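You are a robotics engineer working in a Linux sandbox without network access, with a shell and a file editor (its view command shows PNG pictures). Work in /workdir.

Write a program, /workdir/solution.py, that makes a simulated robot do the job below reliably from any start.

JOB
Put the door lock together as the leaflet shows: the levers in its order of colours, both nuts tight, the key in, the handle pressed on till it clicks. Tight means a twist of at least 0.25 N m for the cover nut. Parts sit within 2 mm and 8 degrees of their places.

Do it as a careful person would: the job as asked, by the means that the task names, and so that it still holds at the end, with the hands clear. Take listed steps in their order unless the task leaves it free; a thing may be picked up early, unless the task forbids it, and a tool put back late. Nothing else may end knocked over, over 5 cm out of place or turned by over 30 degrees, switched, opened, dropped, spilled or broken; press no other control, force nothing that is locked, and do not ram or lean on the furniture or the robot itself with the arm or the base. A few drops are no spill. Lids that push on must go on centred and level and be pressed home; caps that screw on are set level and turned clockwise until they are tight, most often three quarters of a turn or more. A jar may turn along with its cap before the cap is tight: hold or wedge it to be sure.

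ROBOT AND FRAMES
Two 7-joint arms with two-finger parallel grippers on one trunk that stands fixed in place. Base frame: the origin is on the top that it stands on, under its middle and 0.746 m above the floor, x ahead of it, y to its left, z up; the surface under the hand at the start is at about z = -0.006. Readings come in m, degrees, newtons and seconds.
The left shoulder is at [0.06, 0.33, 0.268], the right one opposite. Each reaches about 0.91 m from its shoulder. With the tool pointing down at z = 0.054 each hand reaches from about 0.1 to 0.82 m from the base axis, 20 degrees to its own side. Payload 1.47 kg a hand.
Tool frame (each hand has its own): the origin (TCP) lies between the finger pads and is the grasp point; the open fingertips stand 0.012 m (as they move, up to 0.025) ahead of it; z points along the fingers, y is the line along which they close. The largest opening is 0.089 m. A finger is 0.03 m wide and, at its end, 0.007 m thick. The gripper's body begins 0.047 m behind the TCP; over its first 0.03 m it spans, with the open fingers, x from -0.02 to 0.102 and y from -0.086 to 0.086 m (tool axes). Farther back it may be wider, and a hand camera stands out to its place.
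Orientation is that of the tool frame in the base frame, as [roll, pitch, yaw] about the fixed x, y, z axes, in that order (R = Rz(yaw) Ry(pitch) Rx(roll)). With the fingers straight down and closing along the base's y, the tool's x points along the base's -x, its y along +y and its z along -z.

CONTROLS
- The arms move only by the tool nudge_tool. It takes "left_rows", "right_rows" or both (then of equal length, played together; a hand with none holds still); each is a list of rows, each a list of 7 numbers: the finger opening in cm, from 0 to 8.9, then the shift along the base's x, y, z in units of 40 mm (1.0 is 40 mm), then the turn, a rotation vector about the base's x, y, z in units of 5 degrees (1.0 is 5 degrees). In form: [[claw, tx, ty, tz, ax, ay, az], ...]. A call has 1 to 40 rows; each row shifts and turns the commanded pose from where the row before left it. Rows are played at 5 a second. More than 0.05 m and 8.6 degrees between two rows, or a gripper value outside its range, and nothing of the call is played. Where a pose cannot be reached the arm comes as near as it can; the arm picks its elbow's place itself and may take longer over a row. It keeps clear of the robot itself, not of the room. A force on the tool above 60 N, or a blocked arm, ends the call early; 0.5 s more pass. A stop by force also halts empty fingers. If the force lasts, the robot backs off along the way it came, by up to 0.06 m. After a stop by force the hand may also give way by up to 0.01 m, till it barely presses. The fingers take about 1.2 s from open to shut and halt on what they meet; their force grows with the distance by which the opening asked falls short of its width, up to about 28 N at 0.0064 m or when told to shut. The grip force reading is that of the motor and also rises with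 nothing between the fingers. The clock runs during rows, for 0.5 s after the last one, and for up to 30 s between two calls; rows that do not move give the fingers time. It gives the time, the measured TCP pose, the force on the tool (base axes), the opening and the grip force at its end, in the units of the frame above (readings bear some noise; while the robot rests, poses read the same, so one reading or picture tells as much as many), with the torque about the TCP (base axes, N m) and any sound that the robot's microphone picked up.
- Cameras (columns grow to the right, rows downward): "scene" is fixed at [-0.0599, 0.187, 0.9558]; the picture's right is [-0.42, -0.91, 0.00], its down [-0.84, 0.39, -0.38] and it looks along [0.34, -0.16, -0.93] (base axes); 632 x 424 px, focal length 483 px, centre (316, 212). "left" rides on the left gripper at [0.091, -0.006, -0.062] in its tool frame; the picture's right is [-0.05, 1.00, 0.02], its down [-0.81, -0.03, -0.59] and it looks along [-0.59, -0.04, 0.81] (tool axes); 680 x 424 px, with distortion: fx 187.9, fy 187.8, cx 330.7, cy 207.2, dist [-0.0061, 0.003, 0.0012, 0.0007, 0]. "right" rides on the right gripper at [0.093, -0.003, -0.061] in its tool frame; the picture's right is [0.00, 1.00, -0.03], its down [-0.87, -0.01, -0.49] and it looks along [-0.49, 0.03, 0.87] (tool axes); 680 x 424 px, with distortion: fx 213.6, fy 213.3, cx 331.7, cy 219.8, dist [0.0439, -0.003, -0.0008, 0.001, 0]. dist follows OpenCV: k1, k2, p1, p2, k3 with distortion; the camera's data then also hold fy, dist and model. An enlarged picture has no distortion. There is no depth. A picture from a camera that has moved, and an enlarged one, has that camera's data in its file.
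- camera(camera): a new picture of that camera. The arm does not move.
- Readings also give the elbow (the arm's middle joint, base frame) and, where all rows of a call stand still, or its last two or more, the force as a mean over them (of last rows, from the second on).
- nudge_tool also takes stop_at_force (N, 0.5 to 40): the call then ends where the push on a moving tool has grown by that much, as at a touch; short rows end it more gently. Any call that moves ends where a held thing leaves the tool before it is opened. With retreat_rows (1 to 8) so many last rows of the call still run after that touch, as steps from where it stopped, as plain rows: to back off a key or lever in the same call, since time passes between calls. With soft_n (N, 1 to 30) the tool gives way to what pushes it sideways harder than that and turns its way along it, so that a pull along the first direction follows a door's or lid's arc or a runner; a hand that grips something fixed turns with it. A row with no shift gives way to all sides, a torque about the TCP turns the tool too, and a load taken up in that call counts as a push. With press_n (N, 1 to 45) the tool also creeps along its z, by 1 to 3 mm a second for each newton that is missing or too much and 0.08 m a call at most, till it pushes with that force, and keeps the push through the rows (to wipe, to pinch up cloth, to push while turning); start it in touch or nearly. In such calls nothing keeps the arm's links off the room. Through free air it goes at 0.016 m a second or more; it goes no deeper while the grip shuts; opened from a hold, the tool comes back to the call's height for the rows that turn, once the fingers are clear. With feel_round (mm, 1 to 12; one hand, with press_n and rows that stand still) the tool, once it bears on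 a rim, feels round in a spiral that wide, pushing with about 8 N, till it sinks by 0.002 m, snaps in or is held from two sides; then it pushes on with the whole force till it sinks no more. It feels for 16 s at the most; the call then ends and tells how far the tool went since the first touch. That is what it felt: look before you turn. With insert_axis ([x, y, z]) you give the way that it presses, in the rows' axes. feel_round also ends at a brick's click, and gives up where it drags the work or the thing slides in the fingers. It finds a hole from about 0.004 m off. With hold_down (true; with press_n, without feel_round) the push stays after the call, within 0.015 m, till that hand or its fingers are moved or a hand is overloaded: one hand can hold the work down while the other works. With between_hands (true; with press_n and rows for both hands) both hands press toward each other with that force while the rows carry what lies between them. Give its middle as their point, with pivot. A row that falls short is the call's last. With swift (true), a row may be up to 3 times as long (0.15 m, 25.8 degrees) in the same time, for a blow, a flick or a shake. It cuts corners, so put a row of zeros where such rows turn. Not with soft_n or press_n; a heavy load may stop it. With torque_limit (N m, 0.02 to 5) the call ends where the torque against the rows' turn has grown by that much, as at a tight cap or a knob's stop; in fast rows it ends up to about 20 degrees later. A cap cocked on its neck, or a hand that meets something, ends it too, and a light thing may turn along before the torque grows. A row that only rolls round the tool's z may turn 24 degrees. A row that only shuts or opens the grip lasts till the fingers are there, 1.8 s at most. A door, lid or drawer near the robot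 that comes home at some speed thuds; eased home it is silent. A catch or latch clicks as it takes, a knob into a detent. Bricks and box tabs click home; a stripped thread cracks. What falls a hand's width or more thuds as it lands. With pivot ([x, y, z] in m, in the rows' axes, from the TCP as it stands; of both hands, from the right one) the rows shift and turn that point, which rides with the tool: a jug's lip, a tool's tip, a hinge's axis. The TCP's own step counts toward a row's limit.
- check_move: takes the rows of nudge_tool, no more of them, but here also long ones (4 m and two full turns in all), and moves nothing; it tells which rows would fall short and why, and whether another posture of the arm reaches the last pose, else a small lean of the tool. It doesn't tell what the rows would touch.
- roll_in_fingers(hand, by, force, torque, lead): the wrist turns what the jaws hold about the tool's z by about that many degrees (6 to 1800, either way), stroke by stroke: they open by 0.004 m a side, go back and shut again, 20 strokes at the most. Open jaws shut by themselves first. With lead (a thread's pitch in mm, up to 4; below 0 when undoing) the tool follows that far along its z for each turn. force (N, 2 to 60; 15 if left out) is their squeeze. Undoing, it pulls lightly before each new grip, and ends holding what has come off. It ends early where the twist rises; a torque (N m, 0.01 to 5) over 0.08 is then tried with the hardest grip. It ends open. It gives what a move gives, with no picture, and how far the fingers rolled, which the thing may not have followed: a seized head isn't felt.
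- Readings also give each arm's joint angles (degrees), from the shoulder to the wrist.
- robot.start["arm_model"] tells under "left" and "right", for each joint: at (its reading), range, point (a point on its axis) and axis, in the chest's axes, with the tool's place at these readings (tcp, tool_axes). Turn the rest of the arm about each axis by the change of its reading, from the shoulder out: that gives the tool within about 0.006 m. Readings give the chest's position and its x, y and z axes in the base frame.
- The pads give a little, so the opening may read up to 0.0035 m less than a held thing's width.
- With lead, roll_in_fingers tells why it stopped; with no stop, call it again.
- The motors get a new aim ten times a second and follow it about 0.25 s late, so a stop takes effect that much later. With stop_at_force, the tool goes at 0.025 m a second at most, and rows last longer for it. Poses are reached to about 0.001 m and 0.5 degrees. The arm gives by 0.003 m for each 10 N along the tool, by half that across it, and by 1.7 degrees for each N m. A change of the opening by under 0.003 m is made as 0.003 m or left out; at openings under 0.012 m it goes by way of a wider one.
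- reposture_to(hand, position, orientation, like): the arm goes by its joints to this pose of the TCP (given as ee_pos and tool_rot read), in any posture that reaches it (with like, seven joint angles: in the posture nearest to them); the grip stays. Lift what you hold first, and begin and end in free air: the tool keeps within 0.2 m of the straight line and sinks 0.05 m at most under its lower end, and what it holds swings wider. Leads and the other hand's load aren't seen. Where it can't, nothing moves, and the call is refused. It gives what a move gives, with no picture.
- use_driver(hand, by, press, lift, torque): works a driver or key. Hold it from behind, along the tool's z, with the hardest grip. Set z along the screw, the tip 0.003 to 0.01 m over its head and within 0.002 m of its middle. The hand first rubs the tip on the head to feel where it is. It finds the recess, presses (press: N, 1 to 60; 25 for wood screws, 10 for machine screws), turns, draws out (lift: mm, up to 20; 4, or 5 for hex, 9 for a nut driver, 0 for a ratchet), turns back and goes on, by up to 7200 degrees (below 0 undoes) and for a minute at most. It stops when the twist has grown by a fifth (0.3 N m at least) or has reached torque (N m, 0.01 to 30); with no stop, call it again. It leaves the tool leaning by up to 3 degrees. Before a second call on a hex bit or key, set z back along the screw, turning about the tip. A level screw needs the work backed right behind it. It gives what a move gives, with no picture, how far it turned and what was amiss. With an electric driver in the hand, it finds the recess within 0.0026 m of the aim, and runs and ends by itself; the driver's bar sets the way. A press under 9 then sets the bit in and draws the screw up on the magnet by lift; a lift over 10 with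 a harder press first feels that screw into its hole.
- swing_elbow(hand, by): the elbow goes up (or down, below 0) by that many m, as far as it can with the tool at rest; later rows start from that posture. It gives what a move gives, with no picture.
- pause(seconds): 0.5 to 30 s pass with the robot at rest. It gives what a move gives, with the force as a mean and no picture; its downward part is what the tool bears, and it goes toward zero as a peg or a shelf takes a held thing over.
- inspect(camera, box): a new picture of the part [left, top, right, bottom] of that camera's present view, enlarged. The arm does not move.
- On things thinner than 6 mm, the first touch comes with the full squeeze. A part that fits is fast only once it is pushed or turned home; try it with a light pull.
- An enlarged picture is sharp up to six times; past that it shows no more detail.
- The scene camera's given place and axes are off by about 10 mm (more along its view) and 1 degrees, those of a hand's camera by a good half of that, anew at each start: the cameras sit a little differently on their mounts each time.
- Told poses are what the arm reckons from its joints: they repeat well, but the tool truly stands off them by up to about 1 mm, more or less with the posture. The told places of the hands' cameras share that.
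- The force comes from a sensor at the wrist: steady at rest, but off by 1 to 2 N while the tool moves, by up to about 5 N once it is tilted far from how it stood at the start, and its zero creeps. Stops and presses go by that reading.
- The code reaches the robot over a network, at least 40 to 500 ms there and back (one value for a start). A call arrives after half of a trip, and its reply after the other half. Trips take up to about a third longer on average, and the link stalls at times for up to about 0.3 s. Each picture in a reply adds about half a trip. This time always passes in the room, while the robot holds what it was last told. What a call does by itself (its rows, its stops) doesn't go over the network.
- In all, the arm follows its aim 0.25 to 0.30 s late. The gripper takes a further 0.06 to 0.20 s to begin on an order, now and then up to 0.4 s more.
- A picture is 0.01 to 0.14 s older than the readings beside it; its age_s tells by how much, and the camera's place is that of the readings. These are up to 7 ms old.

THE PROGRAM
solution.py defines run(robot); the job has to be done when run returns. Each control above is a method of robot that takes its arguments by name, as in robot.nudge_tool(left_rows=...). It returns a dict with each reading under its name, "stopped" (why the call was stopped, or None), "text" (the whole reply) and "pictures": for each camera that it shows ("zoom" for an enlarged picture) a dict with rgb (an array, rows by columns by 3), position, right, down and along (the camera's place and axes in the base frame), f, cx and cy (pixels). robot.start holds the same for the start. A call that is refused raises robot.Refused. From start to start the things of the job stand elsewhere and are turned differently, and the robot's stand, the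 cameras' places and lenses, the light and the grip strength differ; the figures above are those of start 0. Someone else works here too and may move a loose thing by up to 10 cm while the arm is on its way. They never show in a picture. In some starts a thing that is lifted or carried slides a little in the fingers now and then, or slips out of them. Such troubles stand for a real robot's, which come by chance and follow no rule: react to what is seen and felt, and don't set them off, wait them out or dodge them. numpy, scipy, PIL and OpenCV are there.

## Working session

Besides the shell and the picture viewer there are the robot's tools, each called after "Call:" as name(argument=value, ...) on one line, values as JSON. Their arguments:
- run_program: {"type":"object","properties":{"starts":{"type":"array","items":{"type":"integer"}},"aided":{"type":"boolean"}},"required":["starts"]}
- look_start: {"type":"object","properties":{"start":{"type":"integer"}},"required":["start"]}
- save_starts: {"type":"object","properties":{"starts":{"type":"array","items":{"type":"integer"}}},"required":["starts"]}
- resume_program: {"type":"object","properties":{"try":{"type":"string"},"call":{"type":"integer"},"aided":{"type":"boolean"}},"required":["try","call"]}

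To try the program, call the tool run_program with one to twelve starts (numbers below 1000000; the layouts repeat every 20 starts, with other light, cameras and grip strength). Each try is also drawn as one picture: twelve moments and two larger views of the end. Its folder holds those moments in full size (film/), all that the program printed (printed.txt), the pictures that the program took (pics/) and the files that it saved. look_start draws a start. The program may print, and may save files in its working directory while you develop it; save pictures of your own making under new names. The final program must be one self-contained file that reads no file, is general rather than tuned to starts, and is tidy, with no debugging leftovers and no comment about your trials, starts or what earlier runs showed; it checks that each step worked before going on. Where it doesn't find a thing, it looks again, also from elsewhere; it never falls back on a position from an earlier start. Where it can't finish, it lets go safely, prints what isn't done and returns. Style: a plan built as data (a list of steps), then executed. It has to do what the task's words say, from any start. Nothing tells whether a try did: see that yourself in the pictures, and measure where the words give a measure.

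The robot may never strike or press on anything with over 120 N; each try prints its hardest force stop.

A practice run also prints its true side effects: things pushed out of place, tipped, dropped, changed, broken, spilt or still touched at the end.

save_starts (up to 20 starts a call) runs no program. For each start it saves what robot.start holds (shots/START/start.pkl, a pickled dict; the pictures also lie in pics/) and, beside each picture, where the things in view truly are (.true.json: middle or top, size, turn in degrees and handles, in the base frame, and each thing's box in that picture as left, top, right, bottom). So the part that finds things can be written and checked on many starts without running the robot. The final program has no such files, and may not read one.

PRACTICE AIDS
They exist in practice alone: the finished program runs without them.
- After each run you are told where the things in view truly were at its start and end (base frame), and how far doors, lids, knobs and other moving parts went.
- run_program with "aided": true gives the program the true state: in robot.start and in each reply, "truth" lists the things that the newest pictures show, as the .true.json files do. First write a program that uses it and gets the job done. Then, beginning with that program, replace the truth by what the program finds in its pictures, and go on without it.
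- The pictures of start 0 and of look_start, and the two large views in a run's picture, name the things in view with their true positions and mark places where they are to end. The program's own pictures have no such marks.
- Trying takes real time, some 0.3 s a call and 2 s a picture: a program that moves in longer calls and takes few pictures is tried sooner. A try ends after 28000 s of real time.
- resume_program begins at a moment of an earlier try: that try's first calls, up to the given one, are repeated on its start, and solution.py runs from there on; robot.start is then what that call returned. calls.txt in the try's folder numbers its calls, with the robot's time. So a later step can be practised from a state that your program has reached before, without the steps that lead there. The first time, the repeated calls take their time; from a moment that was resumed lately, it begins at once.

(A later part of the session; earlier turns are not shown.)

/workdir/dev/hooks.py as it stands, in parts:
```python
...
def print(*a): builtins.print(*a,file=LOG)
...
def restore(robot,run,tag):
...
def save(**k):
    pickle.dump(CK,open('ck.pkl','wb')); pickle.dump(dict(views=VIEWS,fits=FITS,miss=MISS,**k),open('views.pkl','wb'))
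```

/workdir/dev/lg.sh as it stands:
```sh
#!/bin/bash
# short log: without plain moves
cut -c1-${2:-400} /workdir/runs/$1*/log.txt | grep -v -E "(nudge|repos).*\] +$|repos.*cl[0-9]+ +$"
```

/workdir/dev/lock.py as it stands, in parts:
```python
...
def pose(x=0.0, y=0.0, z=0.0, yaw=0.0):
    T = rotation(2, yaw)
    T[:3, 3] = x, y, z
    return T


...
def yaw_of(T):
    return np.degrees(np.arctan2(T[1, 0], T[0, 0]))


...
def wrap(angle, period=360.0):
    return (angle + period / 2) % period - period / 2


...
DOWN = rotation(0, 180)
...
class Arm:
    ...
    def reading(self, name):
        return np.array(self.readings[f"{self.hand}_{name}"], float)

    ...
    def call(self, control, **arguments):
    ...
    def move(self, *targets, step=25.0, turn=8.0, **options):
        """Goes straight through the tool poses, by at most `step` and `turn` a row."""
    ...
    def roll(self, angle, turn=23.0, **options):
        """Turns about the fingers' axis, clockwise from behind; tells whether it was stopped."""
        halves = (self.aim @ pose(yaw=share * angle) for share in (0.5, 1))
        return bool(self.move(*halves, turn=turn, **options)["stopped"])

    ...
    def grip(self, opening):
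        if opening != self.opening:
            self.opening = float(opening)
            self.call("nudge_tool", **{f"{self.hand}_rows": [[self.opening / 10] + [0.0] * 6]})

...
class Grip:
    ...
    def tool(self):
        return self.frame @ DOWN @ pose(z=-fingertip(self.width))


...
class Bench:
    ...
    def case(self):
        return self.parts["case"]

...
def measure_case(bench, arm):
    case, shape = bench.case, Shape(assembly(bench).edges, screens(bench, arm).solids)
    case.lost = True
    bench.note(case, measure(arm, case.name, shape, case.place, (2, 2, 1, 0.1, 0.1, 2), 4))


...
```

Call:
resume_program(try="017_start31", call=386, aided=true)

```text
start 31: the program crashed; ended at 807 s after 145 calls; force stops 0; side effects: lock nut is still touched; picture: runs/021_start31/film.png
truly, at the start (base frame, m): lock case middle [0.33, -0.294, 0.019], turned -68.0 degrees; red lock lever middle [0.312, -0.144, 0.016], turned 126.0 degrees; yellow lock lever middle [0.354, -0.117, 0.016], turned 121.0 degrees; green lock lever middle [0.458, -0.074, 0.016], turned -87.0 degrees; blue lock lever middle [0.408, -0.097, 0.016], turned 124.0 degrees; latch bolt middle [0.448, -0.26, 0.009], turned -88.0 degrees; dead bolt middle [0.531, -0.261, 0.009], turned -72.0 degrees; brass follower middle [0.484, -0.002, 0.012], turned -71.0 degrees; nylon spacer middle [0.294, 0.033, 0.002], turned -82.0 degrees; handle rose middle [0.371, -0.021, 0.003], turned -114.0 degrees; lock cover middle [0.378, -0.527, 0.022], turned 106.0 degrees; square spindle middle [0.476, -0.432, 0.031], turned -174.0 degrees; door key middle [0.485, -0.484, 0.039], turned -79.0 degrees; coil spring middle [0.485, -0.564, 0.026], turned 120.0 degrees; cover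 nut middle [0.541, -0.009, 0.009], turned 118.0 degrees; cover nut middle [0.258, -0.017, 0.009], turned 62.0 degrees
truly, at the end (base frame, m): lock case middle [0.321, -0.288, 0.019], turned -87.0 degrees; latch bolt middle [0.352, -0.299, 0.012], turned -87.0 degrees; dead bolt middle [0.312, -0.321, 0.012], turned -87.0 degrees; brass follower middle [0.334, -0.238, 0.015], turned -87.0 degrees; handle rose middle [0.371, -0.021, 0.003], turned -114.0 degrees; lock cover middle [0.322, -0.288, 0.03], turned -87.0 degrees; square spindle middle [0.476, -0.434, 0.031], turned -174.0 degrees; cover nut middle [0.343, -0.27, 0.037], turned 30.0 degrees; cover nut middle [0.258, -0.017, 0.009], turned 62.0 degrees; lever rest middle [0.382, -0.11, 0.007], turned -65.0 degrees; cover rest middle [0.358, -0.53, 0.008], turned -90.0 degrees; parts block middle [0.512, -0.495, 0.027], turned -79.0 degrees; door lock leaflet middle [0.681, -0.341, 0.138], turned -88.0 degrees
Traceback (most recent call last):
  File "solution.py", line 18, in run
    measure_case(b,arm)
    ~~~~~~~~~~~~^^^^^^^
  File "/workdir/dev/lock.py", line 1331, in measure_case
    bench.note(case, measure(arm, case.name, shape, case.place, (2, 2, 1, 0.1, 0.1, 2), 4))
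                     ~~~~~~~^^^^^^^^^^^^^^^^^^^^^^^^^^^^^^^^^^^^^^^^^^^^^^^^^^^^^^^^^^^^^^
  File "/workdir/dev/lock.py", line 1301, in measure
    raise Setback(f"the {name} is not where it should be")
lock.Setback: the case is not where it should be
```

```bash
cd /workdir && dev/lg.sh 021 260 | grep -v "^PRINT \[" | head -70; grep "^PRINT \[" runs/021*/log.txt | tail -5; tail -20 runs/021*/log.txt | cut -c1-260
```

```text
      fit0 v0 case: 0.69 seen 453 [ 0.1   0.1  -0.07] [-0.02 -0.03 -0.15] 
      fit1 v1 first nut: 0.72 seen 166 [-0.09  0.02  0.01] [ 0.05  0.01 -0.  ] 
PRINT FITTED first nut [-0.09  0.03  0.01] [ 0.05  0.01 -0.  ]
== tighten call 392 cpu 1
PRINT stances 280 754 7.245574407535794 39.06043413658881
      fit2 v2 case: 0.67 seen 573 [-0.34 -0.77  0.7 ] [-0.03  0.    0.16] 
      fit3 v3 first nut: 0.70 seen 164 [0.13 0.16 0.02] [-0.03 -0.    0.  ] 
      fit4 v4 case: 0.65 seen 555 [ 0.    0.24 -0.37] [-0.02 -0.03  0.  ] 
      fit5 v5 first nut: 0.79 seen 154 [ 0.02  0.07 -0.06] [-0.21  0.02  0.  ] 
   #404 t610 r nudge [ 395.2 -350.5   51. ] g0.0 F [-0.4  0.1  2.5] {'stop_at_force': 4} stopped in row 10 (right hand) TOUCH
   #405 t612 r nudge [ 395.5 -350.5   50.5] g0.0 F [-0.8  0.4  4.8] {'stop_at_force': 15} stopped in row 10 (right hand) TOUCH
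   #408 t618 l nudge [ 344.8 -269.1   64.7] g22.5 F [-0.9  1.5  0.6] {'torque_limit': 0.2} 
   #412 t624 l nudge [ 344.5 -269.9   64.3] g22.5 F [-0.9  2.4  0.4] {'torque_limit': 0.2} 
   #416 t630 l nudge [ 344.9 -270.2   64.6] g22.5 F [ 0.2 -0.1  0. ] {'torque_limit': 0.2} 
   #420 t636 l nudge [ 344.6 -270.    64.3] g22.5 F [ 0.1  0.  -0.1] {'torque_limit': 0.2} 
      fit6 v6 case: 0.54 seen 340 [ 1.09  0.23 -0.45] [-0.   -0.02  0.49] 
      fit7 v7 first nut: 0.78 seen 145 [-0.48 -0.78 -0.01] [-0.08 -0.12  0.  ] 
PRINT nut 5.100761776308719 [ 0.3  -0.46 31.84]
   #426 t644 l nudge [ 344.3 -269.9   64.3] g22.5 F [-0.2 -0.2  0. ] {'torque_limit': 0.2} 
   #430 t651 l nudge [ 344.3 -269.8   64.1] g22.5 F [-0.4  0.2 -0.2] {'torque_limit': 0.2} 
   #434 t657 l nudge [ 344.6 -269.9   64.2] g22.5 F [ 0.  -0.1  0.2] {'torque_limit': 0.2} 
   #438 t664 l nudge [ 344.6 -269.8   64.2] g22.5 F [-0.5  0.5 -0.1] {'torque_limit': 0.2} 
      fit8 v8 case: 0.58 seen 350 [ 0.09  0.18 -0.32] [-0.   -0.02 -0.07] 
      fit9 v9 first nut: 0.78 seen 145 [-0.4   0.26  0.07] [ 0.    0.02 -0.  ] 
PRINT nut 4.1650099007657495 [ 0.22 -0.15 32.99]
   #444 t671 l nudge [ 345.2 -269.8   64.4] g22.5 F [ 0.1 -0.6 -0.3] {'torque_limit': 0.2} 
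   #448 t677 l nudge [ 344.2 -269.7   64.4] g22.5 F [-0.7  1.6 -0.4] {'torque_limit': 0.2} 
   #452 t684 l nudge [ 345.3 -269.9   64.1] g22.5 F [-0.1 -0.2 -0.4] {'torque_limit': 0.2} 
   #456 t690 l nudge [ 344.5 -269.6   64.7] g22.5 F [-0.1 -0.5 -0.1] {'torque_limit': 0.2} 
      fit10 v10 case: 0.56 seen 350 [-0.26 -0.22  0.17] [ 0.01 -0.01  0.14] 
      fit11 v11 first nut: 0.78 seen 146 [-0.06 -0.03  0.06] [ 0.06  0.06 -0.  ] 
PRINT nut 3.227243840202245 [-0.19 -0.39 33.65]
   #462 t698 l nudge [ 344.4 -269.6   63.9] g22.5 F [-1.2  1.3 -1.2] {'torque_limit': 0.2} 
   #466 t705 l nudge [ 345.  -269.8   64.1] g22.5 F [-0.6 -0.5 -0.2] {'torque_limit': 0.2} 
   #470 t712 l nudge [ 345.2 -269.6   63.8] g22.5 F [ 0.3 -1.6 -1.9] {'torque_limit': 0.2} 
   #474 t719 l nudge [ 344.6 -269.2   64.3] g22.5 F [-0.5  0.2 -0.2] {'torque_limit': 0.2} 
      fit12 v12 case: 0.54 seen 363 [-0.02  0.44 -0.02] [ 0.01 -0.02 -0.13] 
      fit13 v13 first nut: 0.80 seen 147 [ 0.14 -0.08  0.03] [ 0.    0.02 -0.  ] 
PRINT nut 2.254488589483824 [-0.06  0.07 34.67]
   #480 t727 l nudge [ 345.  -269.5   64.3] g22.5 F [-0.7  0.5 -0.3] {'torque_limit': 0.2} 
   #484 t733 l nudge [ 344.5 -269.8   64.2] g22.5 F [-1.2  2.   0.7] {'torque_limit': 0.2} 
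   #488 t739 l nudge [ 344.6 -269.9   64.3] g22.5 F [ 0.  -0.2  0.2] {'torque_limit': 0.2} 
   #492 t746 l nudge [ 344.5 -269.5   64.5] g22.5 F [-0.6  0.3 -0.4] {'torque_limit': 0.2} 
      fit14 v14 case: 0.59 seen 346 [ 0.25 -0.04 -0.1 ] [ 0.01 -0.01 -0.16] 
      fit15 v15 first nut: 0.78 seen 147 [-0.12  0.12  0.04] [ 0.01  0.03 -0.  ] 
PRINT nut 1.2975968410653316 [ 0.01 -0.18 35.78]
   #498 t753 l nudge [ 345.3 -269.6   64.4] g22.5 F [-0.6 -0.1 -0.1] {'torque_limit': 0.2} 
   #502 t759 l nudge [ 344.5 -269.6   64.4] g22.5 F [-1.5  2.2  0.7] {'torque_limit': 0.2} 
   #506 t765 l nudge [ 345.  -270.2   64.5] g22.5 F [ 0.2  0.3 -0.2] {'torque_limit': 0.2} 
   #510 t771 l nudge [ 344.8 -269.9   64.5] g22.5 F [-0.8 -0.2  0. ] {'torque_limit': 0.2} 
      fit16 v16 case: 0.58 seen 338 [ 0.11 -0.16 -0.1 ] [-0.   -0.    0.14] 
      fit17 v17 first nut: 0.78 seen 147 [-0.16 -0.02  0.06] [ 0.06  0.08 -0.  ] 
PRINT nut 0.3600701594126683 [-0.19  0.02 36.58]
   #516 t778 l nudge [ 341.8 -271.2   64.2] g22.5 F [-3.3 -1.7 -0.2] {'torque_limit': 0.2} stopped in row 3 (left hand): the torque grew by the amount asked; the commanded pose is now the measured one
== snug call 516 cpu 8
   #519 t783 l nudge [ 346.4 -268.9   63.9] g22.5 F [ 0.7 -0.6 -0.4] {'torque_limit': 0.2} stopped in row 3 (left hand): the torque grew by the amount asked; the commanded pose is now the measured one
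   #520 t785 l pause [ 346.4 -268.9   63.9] g22.5 F [ 0.1 -1.3 -0.5] {'seconds': 1} 
      fit18 v18 case: 0.58 seen 439 [ 2.73 -0.24  0.55] [-0.01 -0.02  5.36] 
PRINT EXP 0.2 True tool -1.6 case 5.4 [-0.03 -0.09 -0.01] [-0.14 -0.04  0.02] [ 0.7 -0.6 -0.4] [56.0, 62.0]
   #524 t793 l nudge [ 345.9 -269.    63.9] g22.5 F [-0.6  1.   0.9] {'torque_limit': 0.25} stopped in row 11 (left hand): the torque grew by the amount asked; the commanded pose is now the measured one
   #525 t795 l pause [ 346.2 -268.9   63.9] g22.5 F [-2.  -0.4 -0.3] {'seconds': 1} 
      fit19 v19 case: 0.58 seen 469 [-2.83 -1.27  0.09] [-0.   -0.01 -5.49] 
PRINT EXP 0.25 True tool -7.5 case -5.5 [ 0.16  0.03 -0.03] [-0.05 -0.01 -0.05] [-0.6  1.   0.9] [50.0, 62.0]
   #529 t804 l nudge [ 346.9 -268.9   63.9] g22.5 F [-0.2  0.  -0.3] {'torque_limit': 0.3} 
   #530 t806 l pause [ 346.9 -268.9   63.9] g22.5 F [-0.3  0.9  0.9] {'seconds': 1} 
      fit20 v20 case: 0.18 seen 509 [-0.65 -0.28 -0.21] [-0.    0.   -1.23] 
PRINT [-55.7  49.3 -13.4  72.7  11.9  59.  132.9] [-0.05 -0.03 -0.01] [ 0.3 -0.1  4.4]
PRINT [-55.8  49.1 -13.4  73.1  12.   58.8 132.8] [-0.01 -0.02  0.01] [ 0.6 -0.4  4.5]
PRINT [-55.9  49.2 -13.2  72.9  11.9  58.8 132.8] [-0.17  0.1  -0.02] [-0.1 -0.3  4.7]
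PRINT [-56.   49.1 -13.1  73.   11.8  58.7 132.9] [ 0.18 -0.18  0.04] [ 0.3 -0.2  4.5]
PRINT [-63.8  48.8  -1.8  72.4   1.8  58.9  69.5] [-0.06  0.   -0.26] [2.3 0.9 4. ]
   #516 t778 l nudge [ 341.8 -271.2   64.2] g22.5 F [-3.3 -1.7 -0.2] {'torque_limit': 0.2} stopped in row 3 (left hand): the torque grew by the amount asked; the commanded pose is now the measured one
PRINT [-63.8  48.8  -1.8  72.4   1.8  58.9  69.5] [-0.06  0.   -0.26] [2.3 0.9 4. ]
== snug call 516 cpu 8
   #517 t780 l nudge [ 345.5 -269.2   63.9] g30.3 F [-0.5 -0.4 -0.5]  
   #518 t781 l nudge [ 345.1 -268.8   63.8] g22.5 F [-1.9  1.3  0.1]  
   #519 t783 l nudge [ 346.4 -268.9   63.9] g22.5 F [ 0.7 -0.6 -0.4] {'torque_limit': 0.2} stopped in row 3 (left hand): the torque grew by the amount asked; the commanded pose is now the measured one
   #520 t785 l pause [ 346.4 -268.9   63.9] g22.5 F [ 0.1 -1.3 -0.5] {'seconds': 1} 
      fit18 v18 case: 0.58 seen 439 [ 2.73 -0.24  0.55] [-0.01 -0.02  5.36] 
PRINT EXP 0.2 True tool -1.6 case 5.4 [-0.03 -0.09 -0.01] [-0.14 -0.04  0.02] [ 0.7 -0.6 -0.4] [56.0, 62.0]
   #522 t787 l nudge [ 346.4 -268.9   63.9] g30.3 F [-0.2 -0.1 -0.3]  
   #523 t788 l nudge [ 346.4 -268.9   63.9] g22.5 F [-0.6  0.9  0.4]  
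   #524 t793 l nudge [ 345.9 -269.    63.9] g22.5 F [-0.6  1.   0.9] {'torque_limit': 0.25} stopped in row 11 (left hand): the torque grew by the amount asked; the commanded pose is now the measured one
   #525 t795 l pause [ 346.2 -268.9   63.9] g22.5 F [-2.  -0.4 -0.3] {'seconds': 1} 
      fit19 v19 case: 0.58 seen 469 [-2.83 -1.27  0.09] [-0.   -0.01 -5.49] 
PRINT EXP 0.25 True tool -7.5 case -5.5 [ 0.16  0.03 -0.03] [-0.05 -0.01 -0.05] [-0.6  1.   0.9] [50.0, 62.0]
   #527 t796 l nudge [ 346.5 -268.8   63.9] g30.3 F [-0.2  0.1 -0.6]  
   #528 t798 l nudge [ 346.5 -268.8   63.9] g22.5 F [ 0.  -0.2 -0.6]  
   #529 t804 l nudge [ 346.9 -268.9   63.9] g22.5 F [-0.2  0.  -0.3] {'torque_limit': 0.3} 
   #530 t806 l pause [ 346.9 -268.9   63.9] g22.5 F [-0.3  0.9  0.9] {'seconds': 1} 
      fit20 v20 case: 0.18 seen 509 [-0.65 -0.28 -0.21] [-0.    0.   -1.23] 
```

View /workdir/runs/021_start31/film.png

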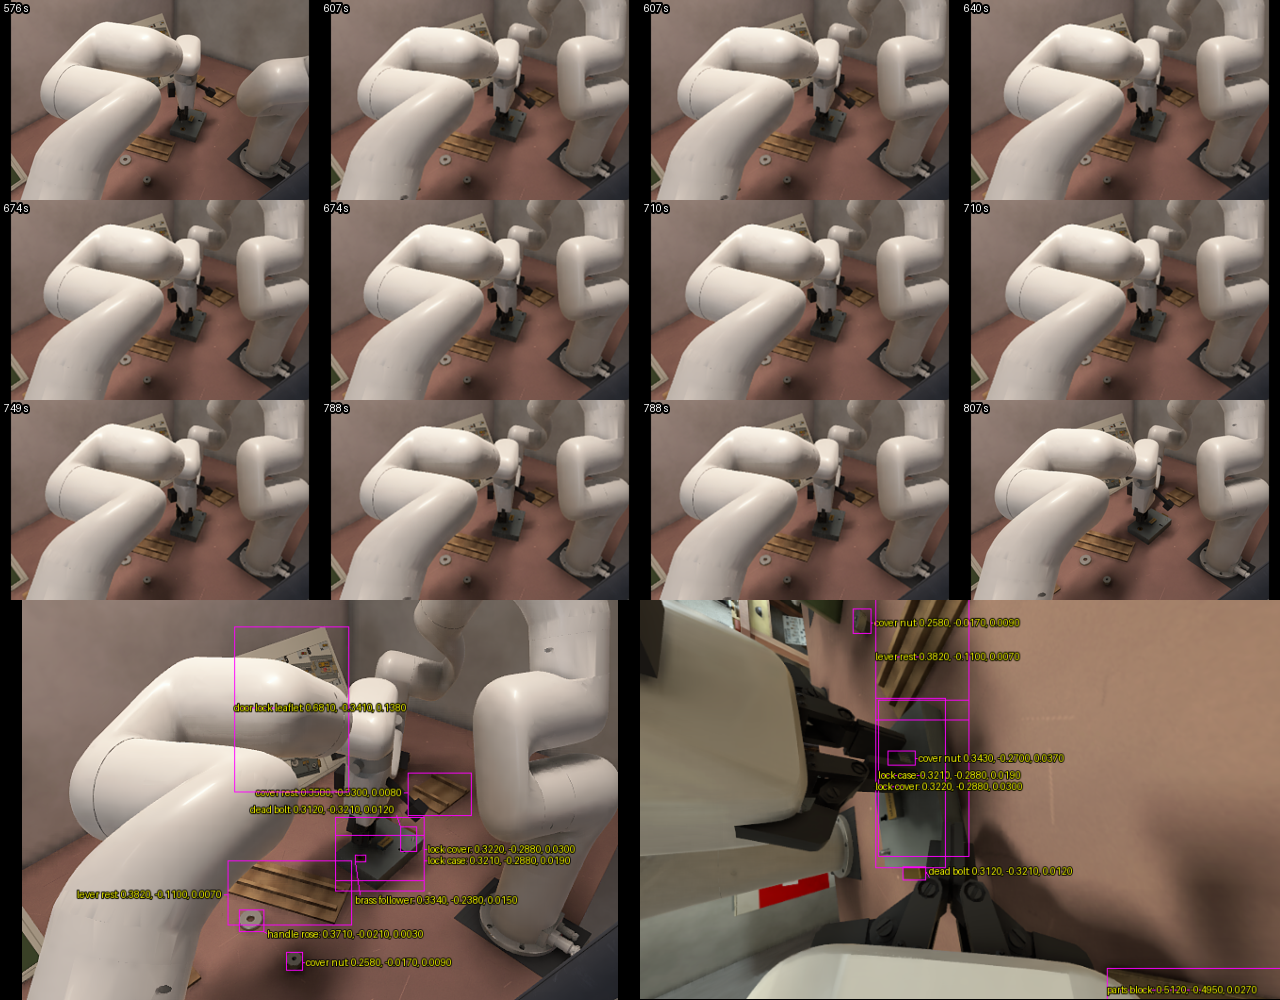

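```bash
cd /workdir && grep -h -B1 -A3 " roll_" runs/01[789]*/log.txt | cut -c1-600; grep -h "roll_in" runs/01[789]*/calls.txt | cut -c1-300; grep -n "#39[3-9]\|#40[0-6]" runs/021*/log.txt | cut -c1-200
```

```text
== on stud call 386 cpu 2
   #387 t608 l roll_ [ 346.2 -269.7   67.7] g33.3 F [-0.1  0.   0. ] {'by': 360, 'force': 15, 'torque': 0.35, 'lead': 1.5} fingers rolled: 360.0 strokes: 4
PRINT [-57.1  48.8 -11.7  72.8  11.7  59.2  57.6] [-0.01 -0.03  0.  ]
      fit8 v8 case: 0.65 seen 336 [0.71 0.62 0.01] [-0.01 -0.05 -0.68] 
      fit9 v9 run: 0.79 seen 146 [-0.01 -0.2  -1.53] [ 0.12 -0.1   0.  ] 
PRINT nut [ 0.01 -0.37  5.18]
   #390 t637 l roll_ [ 345.8 -268.6   67.6] g34.5 F [-0.2  0.   0.2] {'by': 360, 'force': 15, 'torque': 0.35, 'lead': 1.5} fingers rolled: 360.0 strokes: 4
PRINT [-53.2  49.  -17.5  73.8  17.1  59.   54.7] [-0.01 -0.03  0.  ]
      fit10 v10 case: 0.65 seen 334 [-1.29  0.2   0.11] [-0.01 -0.04 -0.67] 
      fit11 v11 run: 0.81 seen 146 [-0.01 -0.03 -0.94] [ 0.01 -0.08 -0.  ] 
PRINT nut [-0.02 -0.37  4.24]
   #393 t667 l roll_ [ 346.7 -269.5   67.2] g33.3 F [-0.3 -0.3 -0.2] {'by': 360, 'force': 15, 'torque': 0.35, 'lead': 1.5} fingers rolled: 360.0 strokes: 4
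PRINT [-51.6  49.2 -20.1  74.3  20.5  58.4  53. ] [ 0.02 -0.05  0.  ]
      fit12 v12 case: 0.59 seen 325 [0.3  1.86 0.1 ] [-0.02 -0.03 -1.44] 
      fit13 v13 run: 0.79 seen 146 [ 0.02 -0.21 -1.15] [ 0.12 -0.02 -0.  ] 
PRINT nut [-0.19 -0.5   3.09]
   #396 t697 l roll_ [ 348.2 -268.6   65.9] g34.5 F [-0.3  0.   0.2] {'by': 360, 'force': 15, 'torque': 0.35, 'lead': 1.5} fingers rolled: 360.0 strokes: 4
PRINT [-50.5  48.9 -21.5  75.6  22.4  57.3  52.3] [-0.02 -0.05 -0.01]
      fit14 v14 case: 0.61 seen 304 [-0.95  1.73 -0.06] [-0.01 -0.03 -2.  ] 
      fit15 v15 run: 0.79 seen 145 [ 0.03 -0.26 -0.92] [ 0.16 -0.   -0.  ] 
PRINT nut [-0.39 -0.66  2.17]
   #399 t727 l roll_ [ 348.5 -268.7   65.9] g34.5 F [-0.2 -0.3 -0.3] {'by': 360, 'force': 15, 'torque': 0.35, 'lead': 1.5} fingers rolled: 360.0 strokes: 4
PRINT [-49.8  48.5 -22.3  76.6  23.5  56.3  51.8] [ 0.02 -0.03  0.  ]
      fit16 v16 case: 0.64 seen 298 [ 0.34  0.25 -0.02] [-0.02 -0.05 -1.04] 
      fit17 v17 run: 0.79 seen 145 [ 0.03 -0.24 -0.96] [0.12 0.01 0.  ] 
PRINT nut [-0.57 -0.81  1.21]
   #402 t757 l roll_ [ 348.5 -269.7   65.8] g34.5 F [-0.1  0.2 -0.2] {'by': 360, 'force': 15, 'torque': 0.35, 'lead': 1.5} fingers rolled: 360.0 strokes: 4
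PRINT [-49.7  48.2 -22.5  77.5  24.8  55.2  51.2] [-0.05 -0.01 -0.01]
      fit18 v18 case: 0.65 seen 295 [ 0.79 -0.78  0.02] [-0.03 -0.02 -1.44] 
      fit19 v19 run: 0.79 seen 145 [ 0.01  0.04 -0.93] [-0.08 -0.01 -0.  ] 
387 607.5 s roll_in_fingers
390 637.4 s roll_in_fingers
393 667.2 s roll_in_fingers
396 697.0 s roll_in_fingers
399 726.8 s roll_in_fingers
402 757.0 s roll_in_fingers
9:   #393 t593 l repos [ 345.4 -270.2  140.1] g27.3 F [-0.2 -0.2 -0.1] [-62.  44.  -4.  68.   3.  68.  92.] cl94  
10:   #394 t595 l nudge [ 345.4 -270.2  140. ] g30.0 F [-0.2 -0.1 -0.1]  
13:   #397 t598 l nudge [ 345.3 -270.    91.7] g30.0 F [-0.4 -0.2  0.4]  
16:   #400 t600 l nudge [ 345.2 -270.3   65.4] g30.0 F [-0.5 -0.1  0.2]  
17:   #401 t602 r nudge [ 219.8 -331.7  577.6] g0.0 F [0.  0.1 0.2]  
18:   #402 t604 r repos [ 405.  -367.   126.4] g0.0 F [ 0.  -0.2  0.5] [-28.  17.   5. 119.  25.  88. -96.] cl100  
19:   #403 t607 r nudge [ 395.1 -350.2   60.2] g0.0 F [ 0.1 -0.1  0.6]  
20:   #404 t610 r nudge [ 395.2 -350.5   51. ] g0.0 F [-0.4  0.1  2.5] {'stop_at_force': 4} stopped in row 10 (right hand) TOUCH
21:   #405 t612 r nudge [ 395.5 -350.5   50.5] g0.0 F [-0.8  0.4  4.8] {'stop_at_force': 15} stopped in row 10 (right hand) TOUCH
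22:   #406 t614 l nudge [ 345.  -270.6   65.2] g30.0 F [-0.3  0.   0.4]  
```

```bash
cd /workdir && cat > solution.py <<'E'
import sys; sys.path.insert(0,'/workdir/dev')
import hooks
from lock import *
from hooks import both as print
def run(robot):
    try:
        D=hooks.restore(robot,'021','snug'); b=D['bench']; order=D['order']
        p=b.parts['first nut']; arm=b.arms[0]; h=arm.other
        arm.aim=arm.tool; arm.opening=30.
        def tr(): return [(t['name'][-4:],t['yaw']) for t in arm.readings['truth'] if 'nut' in t['name'] or 'case' in t['name']]
        h.move(h.aim,press_n=20,hold_down=True,insert_axis=[0,0,-1])
        h.call('pause',seconds=2)
        h.call('pause',seconds=2)
        measure_case(b,arm); print(tr())
        r=arm.call('roll_in_fingers',hand='left',by=360,force=15,torque=0.35,lead=1); print(r['text']); print({k:v for k,v in r.items() if k not in('text','pictures','truth')})
        arm.aim=arm.tool; arm.opening=33.
        measure_case(b,arm); print(tr(),h.reading('ft_force'))
        for lim in (.2,.25,.3,.35,.4,.5,.6,.8,1):
            arm.grip(30); arm.grip(0)
            y0,t0=yaw_of(b.case.place),yaw_of(arm.tool)
            s=arm.roll(20,1,torque_limit=lim)
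            tq=arm.reading('wrist_torque');F=arm.reading('ft_force'); arm.call('pause',seconds=1)
            measure_case(b,arm)
            print('EXP',lim,s,'tool %.1f case %.1f'%(wrap(yaw_of(arm.tool)-t0),wrap(yaw_of(b.case.place)-y0)),tq,arm.reading('wrist_torque'),F,h.reading('ft_force'),tr())
            if not s: break
    finally: hooks.save()
E
sed -n 508,518p runs/021*/calls.txt; head -3 runs/021*/calls.txt
```

```text
508 768.1 s nudge_tool
509 769.6 s nudge_tool
510 771.3 s nudge_tool
511 772.5 s nudge_tool
512 774.2 s nudge_tool
513 774.5 s inspect
514 775.0 s inspect
515 776.6 s nudge_tool
516 777.9 s nudge_tool
517 779.6 s nudge_tool
518 781.4 s nudge_tool
1 0.2 s camera
2 0.7 s camera
3 4.4 s reposture_to
```

Call:
resume_program(try="021_start31", call=514, aided=true)

```text
start 31: the program ran to its end; ended at 839 s after 32 calls; force stops 0; side effects: lock cover is still touched; lock nut is still touched; picture: runs/022_start31/film.png
truly, at the start (base frame, m): lock case middle [0.33, -0.294, 0.019], turned -68.0 degrees; red lock lever middle [0.312, -0.144, 0.016], turned 126.0 degrees; yellow lock lever middle [0.354, -0.117, 0.016], turned 121.0 degrees; green lock lever middle [0.458, -0.074, 0.016], turned -87.0 degrees; blue lock lever middle [0.408, -0.097, 0.016], turned 124.0 degrees; latch bolt middle [0.448, -0.26, 0.009], turned -88.0 degrees; dead bolt middle [0.531, -0.261, 0.009], turned -72.0 degrees; brass follower middle [0.484, -0.002, 0.012], turned -71.0 degrees; nylon spacer middle [0.294, 0.033, 0.002], turned -82.0 degrees; handle rose middle [0.371, -0.021, 0.003], turned -114.0 degrees; lock cover middle [0.378, -0.527, 0.022], turned 106.0 degrees; square spindle middle [0.476, -0.432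, 0.031], turned -174.0 degrees; door key middle [0.485, -0.484, 0.039], turned -79.0 degrees; coil spring middle [0.485, -0.564, 0.026], turned 120.0 degrees; cover nut middle [0.541, -0.009, 0.009], turned 118.0 degrees; cover nut middle [0.258, -0.017, 0.009], turned 62.0 degrees
truly, at the end (base frame, m): lock case middle [0.335, -0.293, 0.019], turned -70.0 degrees; latch bolt middle [0.367, -0.294, 0.012], turned -70.0 degrees; dead bolt middle [0.336, -0.327, 0.012], turned -70.0 degrees; brass follower middle [0.332, -0.242, 0.015], turned -70.0 degrees; handle rose middle [0.371, -0.021, 0.003], turned -114.0 degrees; lock cover middle [0.335, -0.293, 0.03], turned -70.0 degrees; square spindle middle [0.476, -0.434, 0.031], turned -174.0 degrees; cover nut middle [0.35, -0.27, 0.037], turned 55.0 degrees; cover nut middle [0.258, -0.017, 0.009], turned 62.0 degrees; lever rest middle [0.382, -0.11, 0.007], turned -65.0 degrees; parts block middle [0.512, -0.495, 0.027], turned -79.0 degrees; cover rest middle [0.358, -0.53, 0.008], turned -90.0 degrees; door lock leaflet middle [0.681, -0.341, 0.138], turned -88.0 degrees
```

```bash
cd /workdir && cut -c1-420 runs/022*/log.txt | grep -v "^left_\|^right_\|^chest"
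```

```text
   #518 t778 r nudge [ 396.  -350.8   49.5] g0.0 F [-1.3 -0.2 13.1] {'press_n': 20, 'hold_down': True, 'insert_axis': [0, 0, -1]} 
   #519 t780 r pause [ 396.2 -350.8   49.2] g0.0 F [-3.1  0.1 19.8] {'seconds': 2} 
   #520 t783 r pause [ 396.3 -350.8   49.2] g0.0 F [-2.9  0.1 19.9] {'seconds': 2} 
      fit0 v0 case: 0.60 seen 347 [-0.16  0.01  0.27] [ 0.01 -0.01  0.08] 
PRINT [('case', -67.0), (' nut', 82.0), (' nut', 62.0)]
   #522 t799 l roll_ [ 345.4 -270.1   64.7] g34.5 F [-0.4  0.  -0.3] {'by': 360, 'force': 15, 'torque': 0.35, 'lead': 1} fingers rolled: 28.0 strokes: 2 stopped: the twist at the wrist rose to the torque asked for
PRINT time_s: 799.4
fingers rolled: 28.0
strokes: 2
stopped: the twist at the wrist rose to the torque asked for
PRINT {'stopped': 'the twist at the wrist rose to the torque asked for', 'time_s': 799.4, 'left_ee_pos': [0.3454, -0.2701, 0.0647], 'left_tool_rot': [-179.8, 0.5, -154.0], 'left_ft_force': [-0.4, 0.0, -0.3], 'left_mean force': [-0.19, 0.09, -0.32], 'left_wrist_torque': [-0.02, -0.06, 0.0], 'left_finger_gap': 0.0345, 'left_finger_force': 0.1, 'left_joint angles': [61.5, 48.7, 4.8, 72.6, -4.9, 58.7, -86.8], 'left_elbow
      fit1 v1 case: 0.61 seen 523 [-0.33  0.79  0.59] [-0.03 -0.03 -0.3 ] 
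PRINT [('case', -68.0), (' nut', 60.0), (' nut', 62.0)] [-0.5  0.6 18.6]
   #524 t801 l nudge [ 345.4 -270.1   64.8] g29.7 F [-0.2  0.  -0.3]  
   #525 t803 l nudge [ 345.4 -270.1   64.9] g22.5 F [-0.7  1.3  1.1]  
   #526 t804 l nudge [ 345.6 -270.1   64.9] g22.5 F [ 0.9 -1.9 -0.1] {'torque_limit': 0.2} stopped in row 3 (left hand): the torque grew by the amount asked; the commanded pose is now the measured one
   #527 t806 l pause [ 345.6 -270.1   64.9] g22.5 F [ 0.2 -0.2  0. ] {'seconds': 1} 
      fit2 v2 case: 0.59 seen 517 [ 0.16  0.34 -0.01] [-0.01 -0.04 -0.12] 
PRINT EXP 0.2 True tool -0.2 case -0.1 [ 0.04 -0.05 -0.16] [0.24 0.   0.01] [ 0.9 -1.9 -0.1] [-1.   0.5 21.3] [('case', -68.0), (' nut', 60.0), (' nut', 62.0)]
   #529 t808 l nudge [ 345.6 -270.1   65. ] g30.3 F [-0.5  0.  -0.1]  
   #530 t809 l nudge [ 345.6 -270.1   65. ] g22.5 F [-0.5  0.5 -0.2]  
   #531 t811 l nudge [ 345.8 -270.1   65. ] g22.5 F [ 0.8 -1.1 -0.2] {'torque_limit': 0.25} stopped in row 3 (left hand): the torque grew by the amount asked; the commanded pose is now the measured one
   #532 t812 l pause [ 345.8 -270.1   65. ] g22.5 F [ 0.6 -2.1 -0.1] {'seconds': 1} 
      fit3 v3 case: 0.59 seen 517 [-0.01  0.13  0.  ] [-0.01 -0.04 -0.08] 
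PRINT EXP 0.25 True tool -0.1 case -0.1 [-0.04  0.   -0.18] [ 0.06 -0.01 -0.08] [ 0.8 -1.1 -0.2] [-0.8  0.6 21.3] [('case', -68.0), (' nut', 60.0), (' nut', 62.0)]
   #534 t815 l nudge [ 345.8 -270.1   65.1] g30.3 F [-0.2  0.1 -0.1]  
   #535 t816 l nudge [ 345.8 -270.1   65.2] g22.5 F [ 0.3 -1.  -0.2]  
   #536 t818 l nudge [ 346.  -270.    65.5] g22.5 F [ 0.8 -0.3 -0.2] {'torque_limit': 0.3} stopped in row 3 (left hand): the torque grew by the amount asked; the commanded pose is now the measured one
   #537 t819 l pause [ 346.  -270.1   65.5] g22.5 F [ 0.4 -0.9 -0.1] {'seconds': 1} 
      fit4 v4 case: 0.61 seen 510 [ 0.15  0.17 -0.19] [-0.01 -0.03 -0.09] 
PRINT EXP 0.3 True tool -0.5 case -0.1 [-0.11  0.02 -0.15] [-0.2  -0.06 -0.06] [ 0.8 -0.3 -0.2] [-0.4  0.5 21.1] [('case', -68.0), (' nut', 60.0), (' nut', 62.0)]
   #539 t821 l nudge [ 346.  -270.    65.6] g30.3 F [ 0.   0.1 -0.1]  
   #540 t823 l nudge [ 346.  -270.1   65.6] g22.5 F [ 0.4 -1.3  0.1]  
   #541 t825 l nudge [ 346.1 -270.    65.6] g22.5 F [-0.4  1.8  0.7] {'torque_limit': 0.35} stopped in row 7 (left hand): the torque grew by the amount asked; the commanded pose is now the measured one
   #542 t827 l pause [ 346.1 -270.    65.6] g22.5 F [ 0.4 -2.  -0.1] {'seconds': 1} 
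      fit5 v5 case: 0.60 seen 508 [-0.08  0.54  0.09] [-0.02 -0.02 -0.41] 
PRINT EXP 0.35 True tool -4.6 case -0.4 [-0.13 -0.07  0.02] [ 0.07 -0.07 -0.03] [-0.4  1.8  0.7] [-0.4  0.3 21.2] [('case', -69.0), (' nut', 59.0), (' nut', 62.0)]
   #544 t829 l nudge [ 346.2 -270.    65.8] g29.7 F [-0.6  0.1  0.1]  
   #545 t831 l nudge [ 346.2 -270.    65.8] g22.5 F [ 0.1 -1.8  0.2]  
   #546 t837 l nudge [ 346.  -269.5   65.6] g22.5 F [-2.1  2.7  0.3] {'torque_limit': 0.4} 
   #547 t839 l pause [ 346.3 -269.7   65.6] g22.5 F [-1.1  0.6 -0.3] {'seconds': 1} 
      fit6 v6 case: 0.56 seen 485 [ 0.26  1.69 -0.11] [-0.    0.02 -1.32] 
PRINT EXP 0.4 False tool -19.9 case -1.3 [ 0.12 -0.06  0.22] [ 0.13 -0.06  0.04] [-2.1  2.7  0.3] [ 0.2 -1.1 20.7] [('case', -70.0), (' nut', 55.0), (' nut', 62.0)]
```

```bash
cd /workdir && cat > solution.py <<'E'
import sys; sys.path.insert(0,'/workdir/dev')
import hooks
from lock import *
from hooks import both as print
def run(robot):
    try:
        D=hooks.restore(robot,'021','snug'); b=D['bench']; order=D['order']
        p=b.parts['first nut']; arm=b.arms[0]; h=arm.other
        arm.aim=arm.tool; arm.opening=30.; head=yaw_of(arm.tool); z=arm.tool[2,3]
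        def rel(): return wrap([t['yaw'] for t in arm.readings['truth'] if 'nut' in t['name']][0]-yaw_of(b.case.place))
        h.move(h.aim,press_n=25,hold_down=True,insert_axis=[0,0,-1])
        h.call('pause',seconds=2)
        measure_case(b,arm); print(rel())
        for ang,rate,lim in [(30,2,l) for l in (.05,.1,.15,.2,.25,.3,.35,.4)]+[(40,5,l) for l in (.35,.4,.45,.5)]+[(60,10,l) for l in (.4,.45,.5,.6)]+[(69,23,l) for l in (.5,.7)]+[(-20,2,l) for l in (.15,.2,.25,.3,.35,.4)]:
            arm.grip(0)
            y0,t0=yaw_of(b.case.place),yaw_of(arm.tool)
            s=arm.roll(ang,rate,torque_limit=lim)
            tq=arm.reading('wrist_torque');F=arm.reading('ft_force'); t1=yaw_of(arm.tool); ff=arm.reading('finger_force')
            arm.grip(32)
            arm.move(pose(*arm.tool[:2,3],z,head)@DOWN)
            measure_case(b,arm)
            arm.move(pose(*(b.case.place@p.seat)[:2,3],z,head)@DOWN)
            print('EXP',ang,rate,lim,s,'tool %.1f case %.1f rel %.1f'%(wrap(t1-t0),wrap(yaw_of(b.case.place)-y0),rel()),tq,ff,h.reading('ft_force'))
    finally: hooks.save()
E
```

```text
(no output)
```

Call:
resume_program(try="021_start31", call=514, aided=true)

```text
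start 31: the program crashed; ended at 905 s after 81 calls; force stops 0; side effects: lock cover is still touched; picture: runs/023_start31/film.png
truly, at the start (base frame, m): lock case middle [0.33, -0.294, 0.019], turned -68.0 degrees; red lock lever middle [0.312, -0.144, 0.016], turned 126.0 degrees; yellow lock lever middle [0.354, -0.117, 0.016], turned 121.0 degrees; green lock lever middle [0.458, -0.074, 0.016], turned -87.0 degrees; blue lock lever middle [0.408, -0.097, 0.016], turned 124.0 degrees; latch bolt middle [0.448, -0.26, 0.009], turned -88.0 degrees; dead bolt middle [0.531, -0.261, 0.009], turned -72.0 degrees; brass follower middle [0.484, -0.002, 0.012], turned -71.0 degrees; nylon spacer middle [0.294, 0.033, 0.002], turned -82.0 degrees; handle rose middle [0.371, -0.021, 0.003], turned -114.0 degrees; lock cover middle [0.378, -0.527, 0.022], turned 106.0 degrees; square spindle middle [0.476, -0.432, 0.031], turned -174.0 degrees; door key middle [0.485, -0.484, 0.039], turned -79.0 degrees; coil spring middle [0.485, -0.564, 0.026], turned 120.0 degrees; cover nut middle [0.541, -0.009, 0.009], turned 118.0 degrees; cover nut middle [0.258, -0.017, 0.009], turned 62.0 degrees
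truly, at the end (base frame, m): lock case middle [0.35, -0.283, 0.019], turned -84.0 degrees; latch bolt middle [0.382, -0.292, 0.012], turned -85.0 degrees; dead bolt middle [0.343, -0.316, 0.012], turned -84.0 degrees; brass follower middle [0.361, -0.232, 0.015], turned -84.0 degrees; handle rose middle [0.371, -0.021, 0.003], turned -114.0 degrees; lock cover middle [0.351, -0.283, 0.03], turned -84.0 degrees; cover nut middle [0.371, -0.263, 0.036], turned 27.0 degrees; cover nut middle [0.258, -0.017, 0.009], turned 62.0 degrees; lever rest middle [0.382, -0.11, 0.007], turned -65.0 degrees; parts block middle [0.512, -0.495, 0.027], turned -79.0 degrees; cover rest middle [0.358, -0.53, 0.008], turned -90.0 degrees; door lock leaflet middle [0.681, -0.341, 0.138], turned -88.0 degrees
Traceback (most recent call last):
  File "solution.py", line 21, in run
    measure_case(b,arm)
    ~~~~~~~~~~~~^^^^^^^
  File "/workdir/dev/lock.py", line 1331, in measure_case
    bench.note(case, measure(arm, case.name, shape, case.place, (2, 2, 1, 0.1, 0.1, 2), 4))
                     ~~~~~~~^^^^^^^^^^^^^^^^^^^^^^^^^^^^^^^^^^^^^^^^^^^^^^^^^^^^^^^^^^^^^^
  File "/workdir/dev/lock.py", line 1301, in measure
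    raise Setback(f"the {name} is not where it should be")
lock.Setback: the case is not where it should be
```

```bash
cd /workdir && grep "PRINT\|sound" runs/023*/log.txt | cut -c1-200
```

```text
PRINT 149.77092393829776
PRINT EXP 30 2 0.05 True tool -0.4 case 0.1 rel 148.7 [ 0.05  0.01 -0.05] 28.1 [-3.4  0.3 25.6]
PRINT EXP 30 2 0.1 True tool -2.7 case -0.1 rel 146.8 [ 0.06 -0.02 -0.09] 27.6 [-1.5  0.  25. ]
PRINT EXP 30 2 0.15 True tool -3.4 case -0.4 rel 144.2 [-0.05 -0.06 -0.1 ] 27.9 [-0.6 -0.4 24.4]
PRINT EXP 30 2 0.2 True tool -3.7 case -0.3 rel 140.5 [-0.07 -0.03 -0.1 ] 28.3 [ 0.3 -0.7 24.1]
PRINT EXP 30 2 0.25 True tool -11.6 case -0.5 rel 136.0 [ 0.03  0.05 -0.15] 28.0 [ 0.7 -0.7 24. ]
PRINT EXP 30 2 0.3 True tool -16.6 case -0.5 rel 133.5 [-0.06 -0.07 -0.15] 27.7 [ 0.7 -0.5 24. ]
PRINT EXP 30 2 0.35 True tool -22.5 case -1.2 rel 130.7 [-0.06 -0.12 -0.09] 28.1 [ 1.1 -0.9 23.7]
PRINT EXP 30 2 0.4 False tool -29.2 case -1.8 rel 126.5 [ 0.05 -0.05  0.26] 27.7 [ 1.1 -1.2 23.8]
PRINT EXP 40 5 0.35 True tool -12.6 case -1.4 rel 119.9 [ 0.04 -0.01 -0.17] 28.3 [ 1.  -1.1 23.8]
PRINT EXP 40 5 0.4 False tool -39.3 case -2.0 rel 116.9 [ 0.05 -0.07  0.25] 27.7 [ 1.1 -0.9 23.7]
PRINT EXP 40 5 0.45 False tool -39.6 case -2.3 rel 115.1 [ 0.02 -0.05  0.18] 28.0 [ 0.8 -0.5 24. ]
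PRINT EXP 40 5 0.5 False tool -39.4 case -2.3 rel 113.4 [-0.02 -0.09  0.21] 28.1 [ 0.4 -0.4 24.1]
```

```bash
cd /workdir && cat > solution.py <<'E'
import sys; sys.path.insert(0,'/workdir/dev')
import hooks
from lock import *
from hooks import both as print
def run(robot):
    try:
        D=hooks.restore(robot,'021','snug'); b=D['bench']; order=D['order']
        p=b.parts['first nut']; arm=b.arms[0]; h=arm.other
        arm.aim=arm.tool; arm.opening=30.; head=yaw_of(arm.tool); z=arm.tool[2,3]
        def rel(): return wrap([t['yaw'] for t in arm.readings['truth'] if 'nut' in t['name']][0]-yaw_of(b.case.place))
        h.move(h.aim,press_n=25,hold_down=True,insert_axis=[0,0,-1])
        h.call('pause',seconds=2)
        measure_case(b,arm); print(rel())
        for dz,ang,rate,n in [(-8,4,2,10),(-8,10,5,5),(-4,10,5,5),(0,10,5,5),(-10,10,5,5),(3,10,5,5)]:
            arm.move(pose(*(b.case.place@p.seat)[:2,3],z+dz,head)@DOWN)
            arm.grip(0)
            y0,t0=yaw_of(b.case.place),yaw_of(arm.tool)
            for k in range(n):
                arm.roll(ang,rate+.01); tq=arm.reading('wrist_torque'); F=arm.reading('ft_force')
                if n>5 or k==n-1: measure_case(b,arm)
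                print('EXP',dz,'tool %.1f case %.1f rel %.1f'%(wrap(yaw_of(arm.tool)-t0),wrap(yaw_of(b.case.place)-y0),rel()),tq,F,arm.gap,h.reading('ft_force'))
            arm.grip(32)
            arm.move(pose(*arm.tool[:2,3],z,head)@DOWN)
            measure_case(b,arm)
    finally: hooks.save()
E
```

```text
(no output)
```

Call:
resume_program(try="021_start31", call=514, aided=true)

```text
start 31: the program crashed; ended at 831 s after 47 calls; force stops 0; side effects: lock cover is still touched; lock nut is still touched; picture: runs/024_start31/film.png
truly, at the start (base frame, m): lock case middle [0.33, -0.294, 0.019], turned -68.0 degrees; red lock lever middle [0.312, -0.144, 0.016], turned 126.0 degrees; yellow lock lever middle [0.354, -0.117, 0.016], turned 121.0 degrees; green lock lever middle [0.458, -0.074, 0.016], turned -87.0 degrees; blue lock lever middle [0.408, -0.097, 0.016], turned 124.0 degrees; latch bolt middle [0.448, -0.26, 0.009], turned -88.0 degrees; dead bolt middle [0.531, -0.261, 0.009], turned -72.0 degrees; brass follower middle [0.484, -0.002, 0.012], turned -71.0 degrees; nylon spacer middle [0.294, 0.033, 0.002], turned -82.0 degrees; handle rose middle [0.371, -0.021, 0.003], turned -114.0 degrees; lock cover middle [0.378, -0.527, 0.022], turned 106.0 degrees; square spindle middle [0.476, -0.432, 0.031], turned -174.0 degrees; door key middle [0.485, -0.484, 0.039], turned -79.0 degrees; coil spring middle [0.485, -0.564, 0.026], turned 120.0 degrees; cover nut middle [0.541, -0.009, 0.009], turned 118.0 degrees; cover nut middle [0.258, -0.017, 0.009], turned 62.0 degrees
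truly, at the end (base frame, m): lock case middle [0.343, -0.289, 0.019], turned -77.0 degrees; latch bolt middle [0.375, -0.294, 0.012], turned -77.0 degrees; dead bolt middle [0.339, -0.323, 0.012], turned -77.0 degrees; brass follower middle [0.347, -0.238, 0.015], turned -77.0 degrees; handle rose middle [0.371, -0.021, 0.003], turned -114.0 degrees; lock cover middle [0.343, -0.289, 0.03], turned -77.0 degrees; cover nut middle [0.361, -0.267, 0.036], turned 38.0 degrees; cover nut middle [0.258, -0.017, 0.009], turned 62.0 degrees; lever rest middle [0.382, -0.11, 0.007], turned -65.0 degrees; parts block middle [0.512, -0.495, 0.027], turned -79.0 degrees; cover rest middle [0.358, -0.53, 0.008], turned -90.0 degrees; door lock leaflet middle [0.681, -0.341, 0.138], turned -88.0 degrees
Traceback (most recent call last):
  File "solution.py", line 19, in run
    arm.roll(ang,rate+.01); tq=arm.reading('wrist_torque'); F=arm.reading('ft_force')
    ~~~~~~~~^^^^^^^^^^^^^^
  File "/workdir/dev/lock.py", line 889, in roll
    return bool(self.move(*halves, turn=turn, **options)["stopped"])
                ~~~~~~~~~^^^^^^^^^^^^^^^^^^^^^^^^^^^^^^^
  File "/workdir/dev/hooks.py", line 35, in move
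    r=_move(self,*t,**k)
  File "/workdir/dev/lock.py", line 879, in move
    raise Setback(f"the {self.hand} hand did not get there: {reply['stopped'] or 'out of reach'}")
lock.Setback: the left hand did not get there: out of reach
```

```bash
cd /workdir && grep "PRINT\|sound" runs/024*/log.txt | cut -c1-200
```

```text
PRINT 149.7794429959771
PRINT EXP -8 tool -3.7 case -0.1 rel 145.9 [-0.15 -0.06  0.1 ] [-1.4  1.1  0. ] 22.5 [-2.   0.1 24.9]
PRINT EXP -8 tool -7.8 case -0.1 rel 141.8 [ 0.01 -0.01  0.12] [ 0.7 -1.4 -0.1] 22.5 [-1.8 -0.1 25.2]
PRINT EXP -8 tool -11.6 case -0.1 rel 137.9 [-0.15 -0.09  0.18] [-0.2 -0.2 -0.1] 22.5 [-1.8 -0.1 24.9]
PRINT EXP -8 tool -15.5 case -0.2 rel 134.9 [0.16 0.05 0.19] [ 0.3 -0.8 -0.4] 22.5 [-1.7 -0.2 24.9]
PRINT EXP -8 tool -19.4 case -0.3 rel 131.1 [-0.08 -0.03  0.33] [ 0.3 -0.8 -0.3] 22.5 [-0.7 -0.1 24.7]
PRINT EXP -8 tool -23.6 case -0.0 rel 129.8 [-0.01  0.01  0.26] [ 0.7 -1.5 -0.1] 22.5 [-0.6 -0.1 24.6]
PRINT EXP -8 tool -27.4 case 0.0 rel 129.8 [ 0.03 -0.07  0.28] [-0.9 -0.4 -0.4] 22.5 [-0.6 -0.2 24.3]
PRINT EXP -8 tool -31.8 case 0.0 rel 128.8 [-0.06 -0.09  0.22] [-1.2  1.2  0. ] 22.5 [-0.4 -0.1 23.9]
PRINT EXP -8 tool -35.6 case -0.0 rel 128.8 [-0.1  -0.05  0.24] [-0.7  1.  -0.1] 22.5 [-0.5 -0.1 24.1]
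PRINT EXP -8 tool -39.5 case -0.1 rel 127.9 [-0.06 -0.07  0.27] [-0.7  0.7 -0.2] 21.9 [-0.4 -0.3 24.2]
PRINT EXP -8 tool -9.3 case 0.0 rel 120.4 [ 0.04 -0.07  0.31] [-0.2  1.6  0. ] 22.5 [ 0.3 -0.9 23.8]
PRINT EXP -8 tool -19.6 case 0.0 rel 119.4 [-0.03 -0.05  0.16] [-1.5 -1.   0. ] 22.5 [ 0.5 -0.7 23.8]
PRINT EXP -8 tool -29.7 case 0.0 rel 118.4 [-0.17 -0.15  0.09] [ 0.7  3.6 -0.1] 22.5 [ 0.5 -0.7 23.8]
PRINT EXP -8 tool -39.3 case 0.0 rel 118.4 [ 0.14 -0.04  0.22] [-0.8  3.   0.5] 22.5 [ 0.4 -0.8 23.6]
PRINT EXP -8 tool -49.3 case -1.5 rel 118.9 [0.03 0.02 0.28] [-1.   3.4  0.6] 22.5 [ 0.8 -1.5 23.8]
PRINT EXP -4 tool -9.2 case 0.0 rel 117.4 [-0.03 -0.06  0.27] [ 0.8 -0.1  0. ] 22.5 [ 1.  -1.  23.8]
PRINT EXP -4 tool -19.4 case 0.0 rel 114.4 [ 0.05 -0.03  0.26] [-0.6 -0.3 -0.2] 22.8 [ 0.9 -0.9 23.7]
PRINT EXP -4 tool -29.7 case 0.0 rel 114.4 [ 0.04 -0.06  0.18] [-3.4  2.6  0.7] 22.5 [ 1.  -1.2 23.4]
PRINT EXP -4 tool -39.5 case 0.0 rel 111.4 [-0.02 -0.1   0.25] [-2.   3.7  1.4] 22.5 [ 1.2 -1.5 23.6]
```

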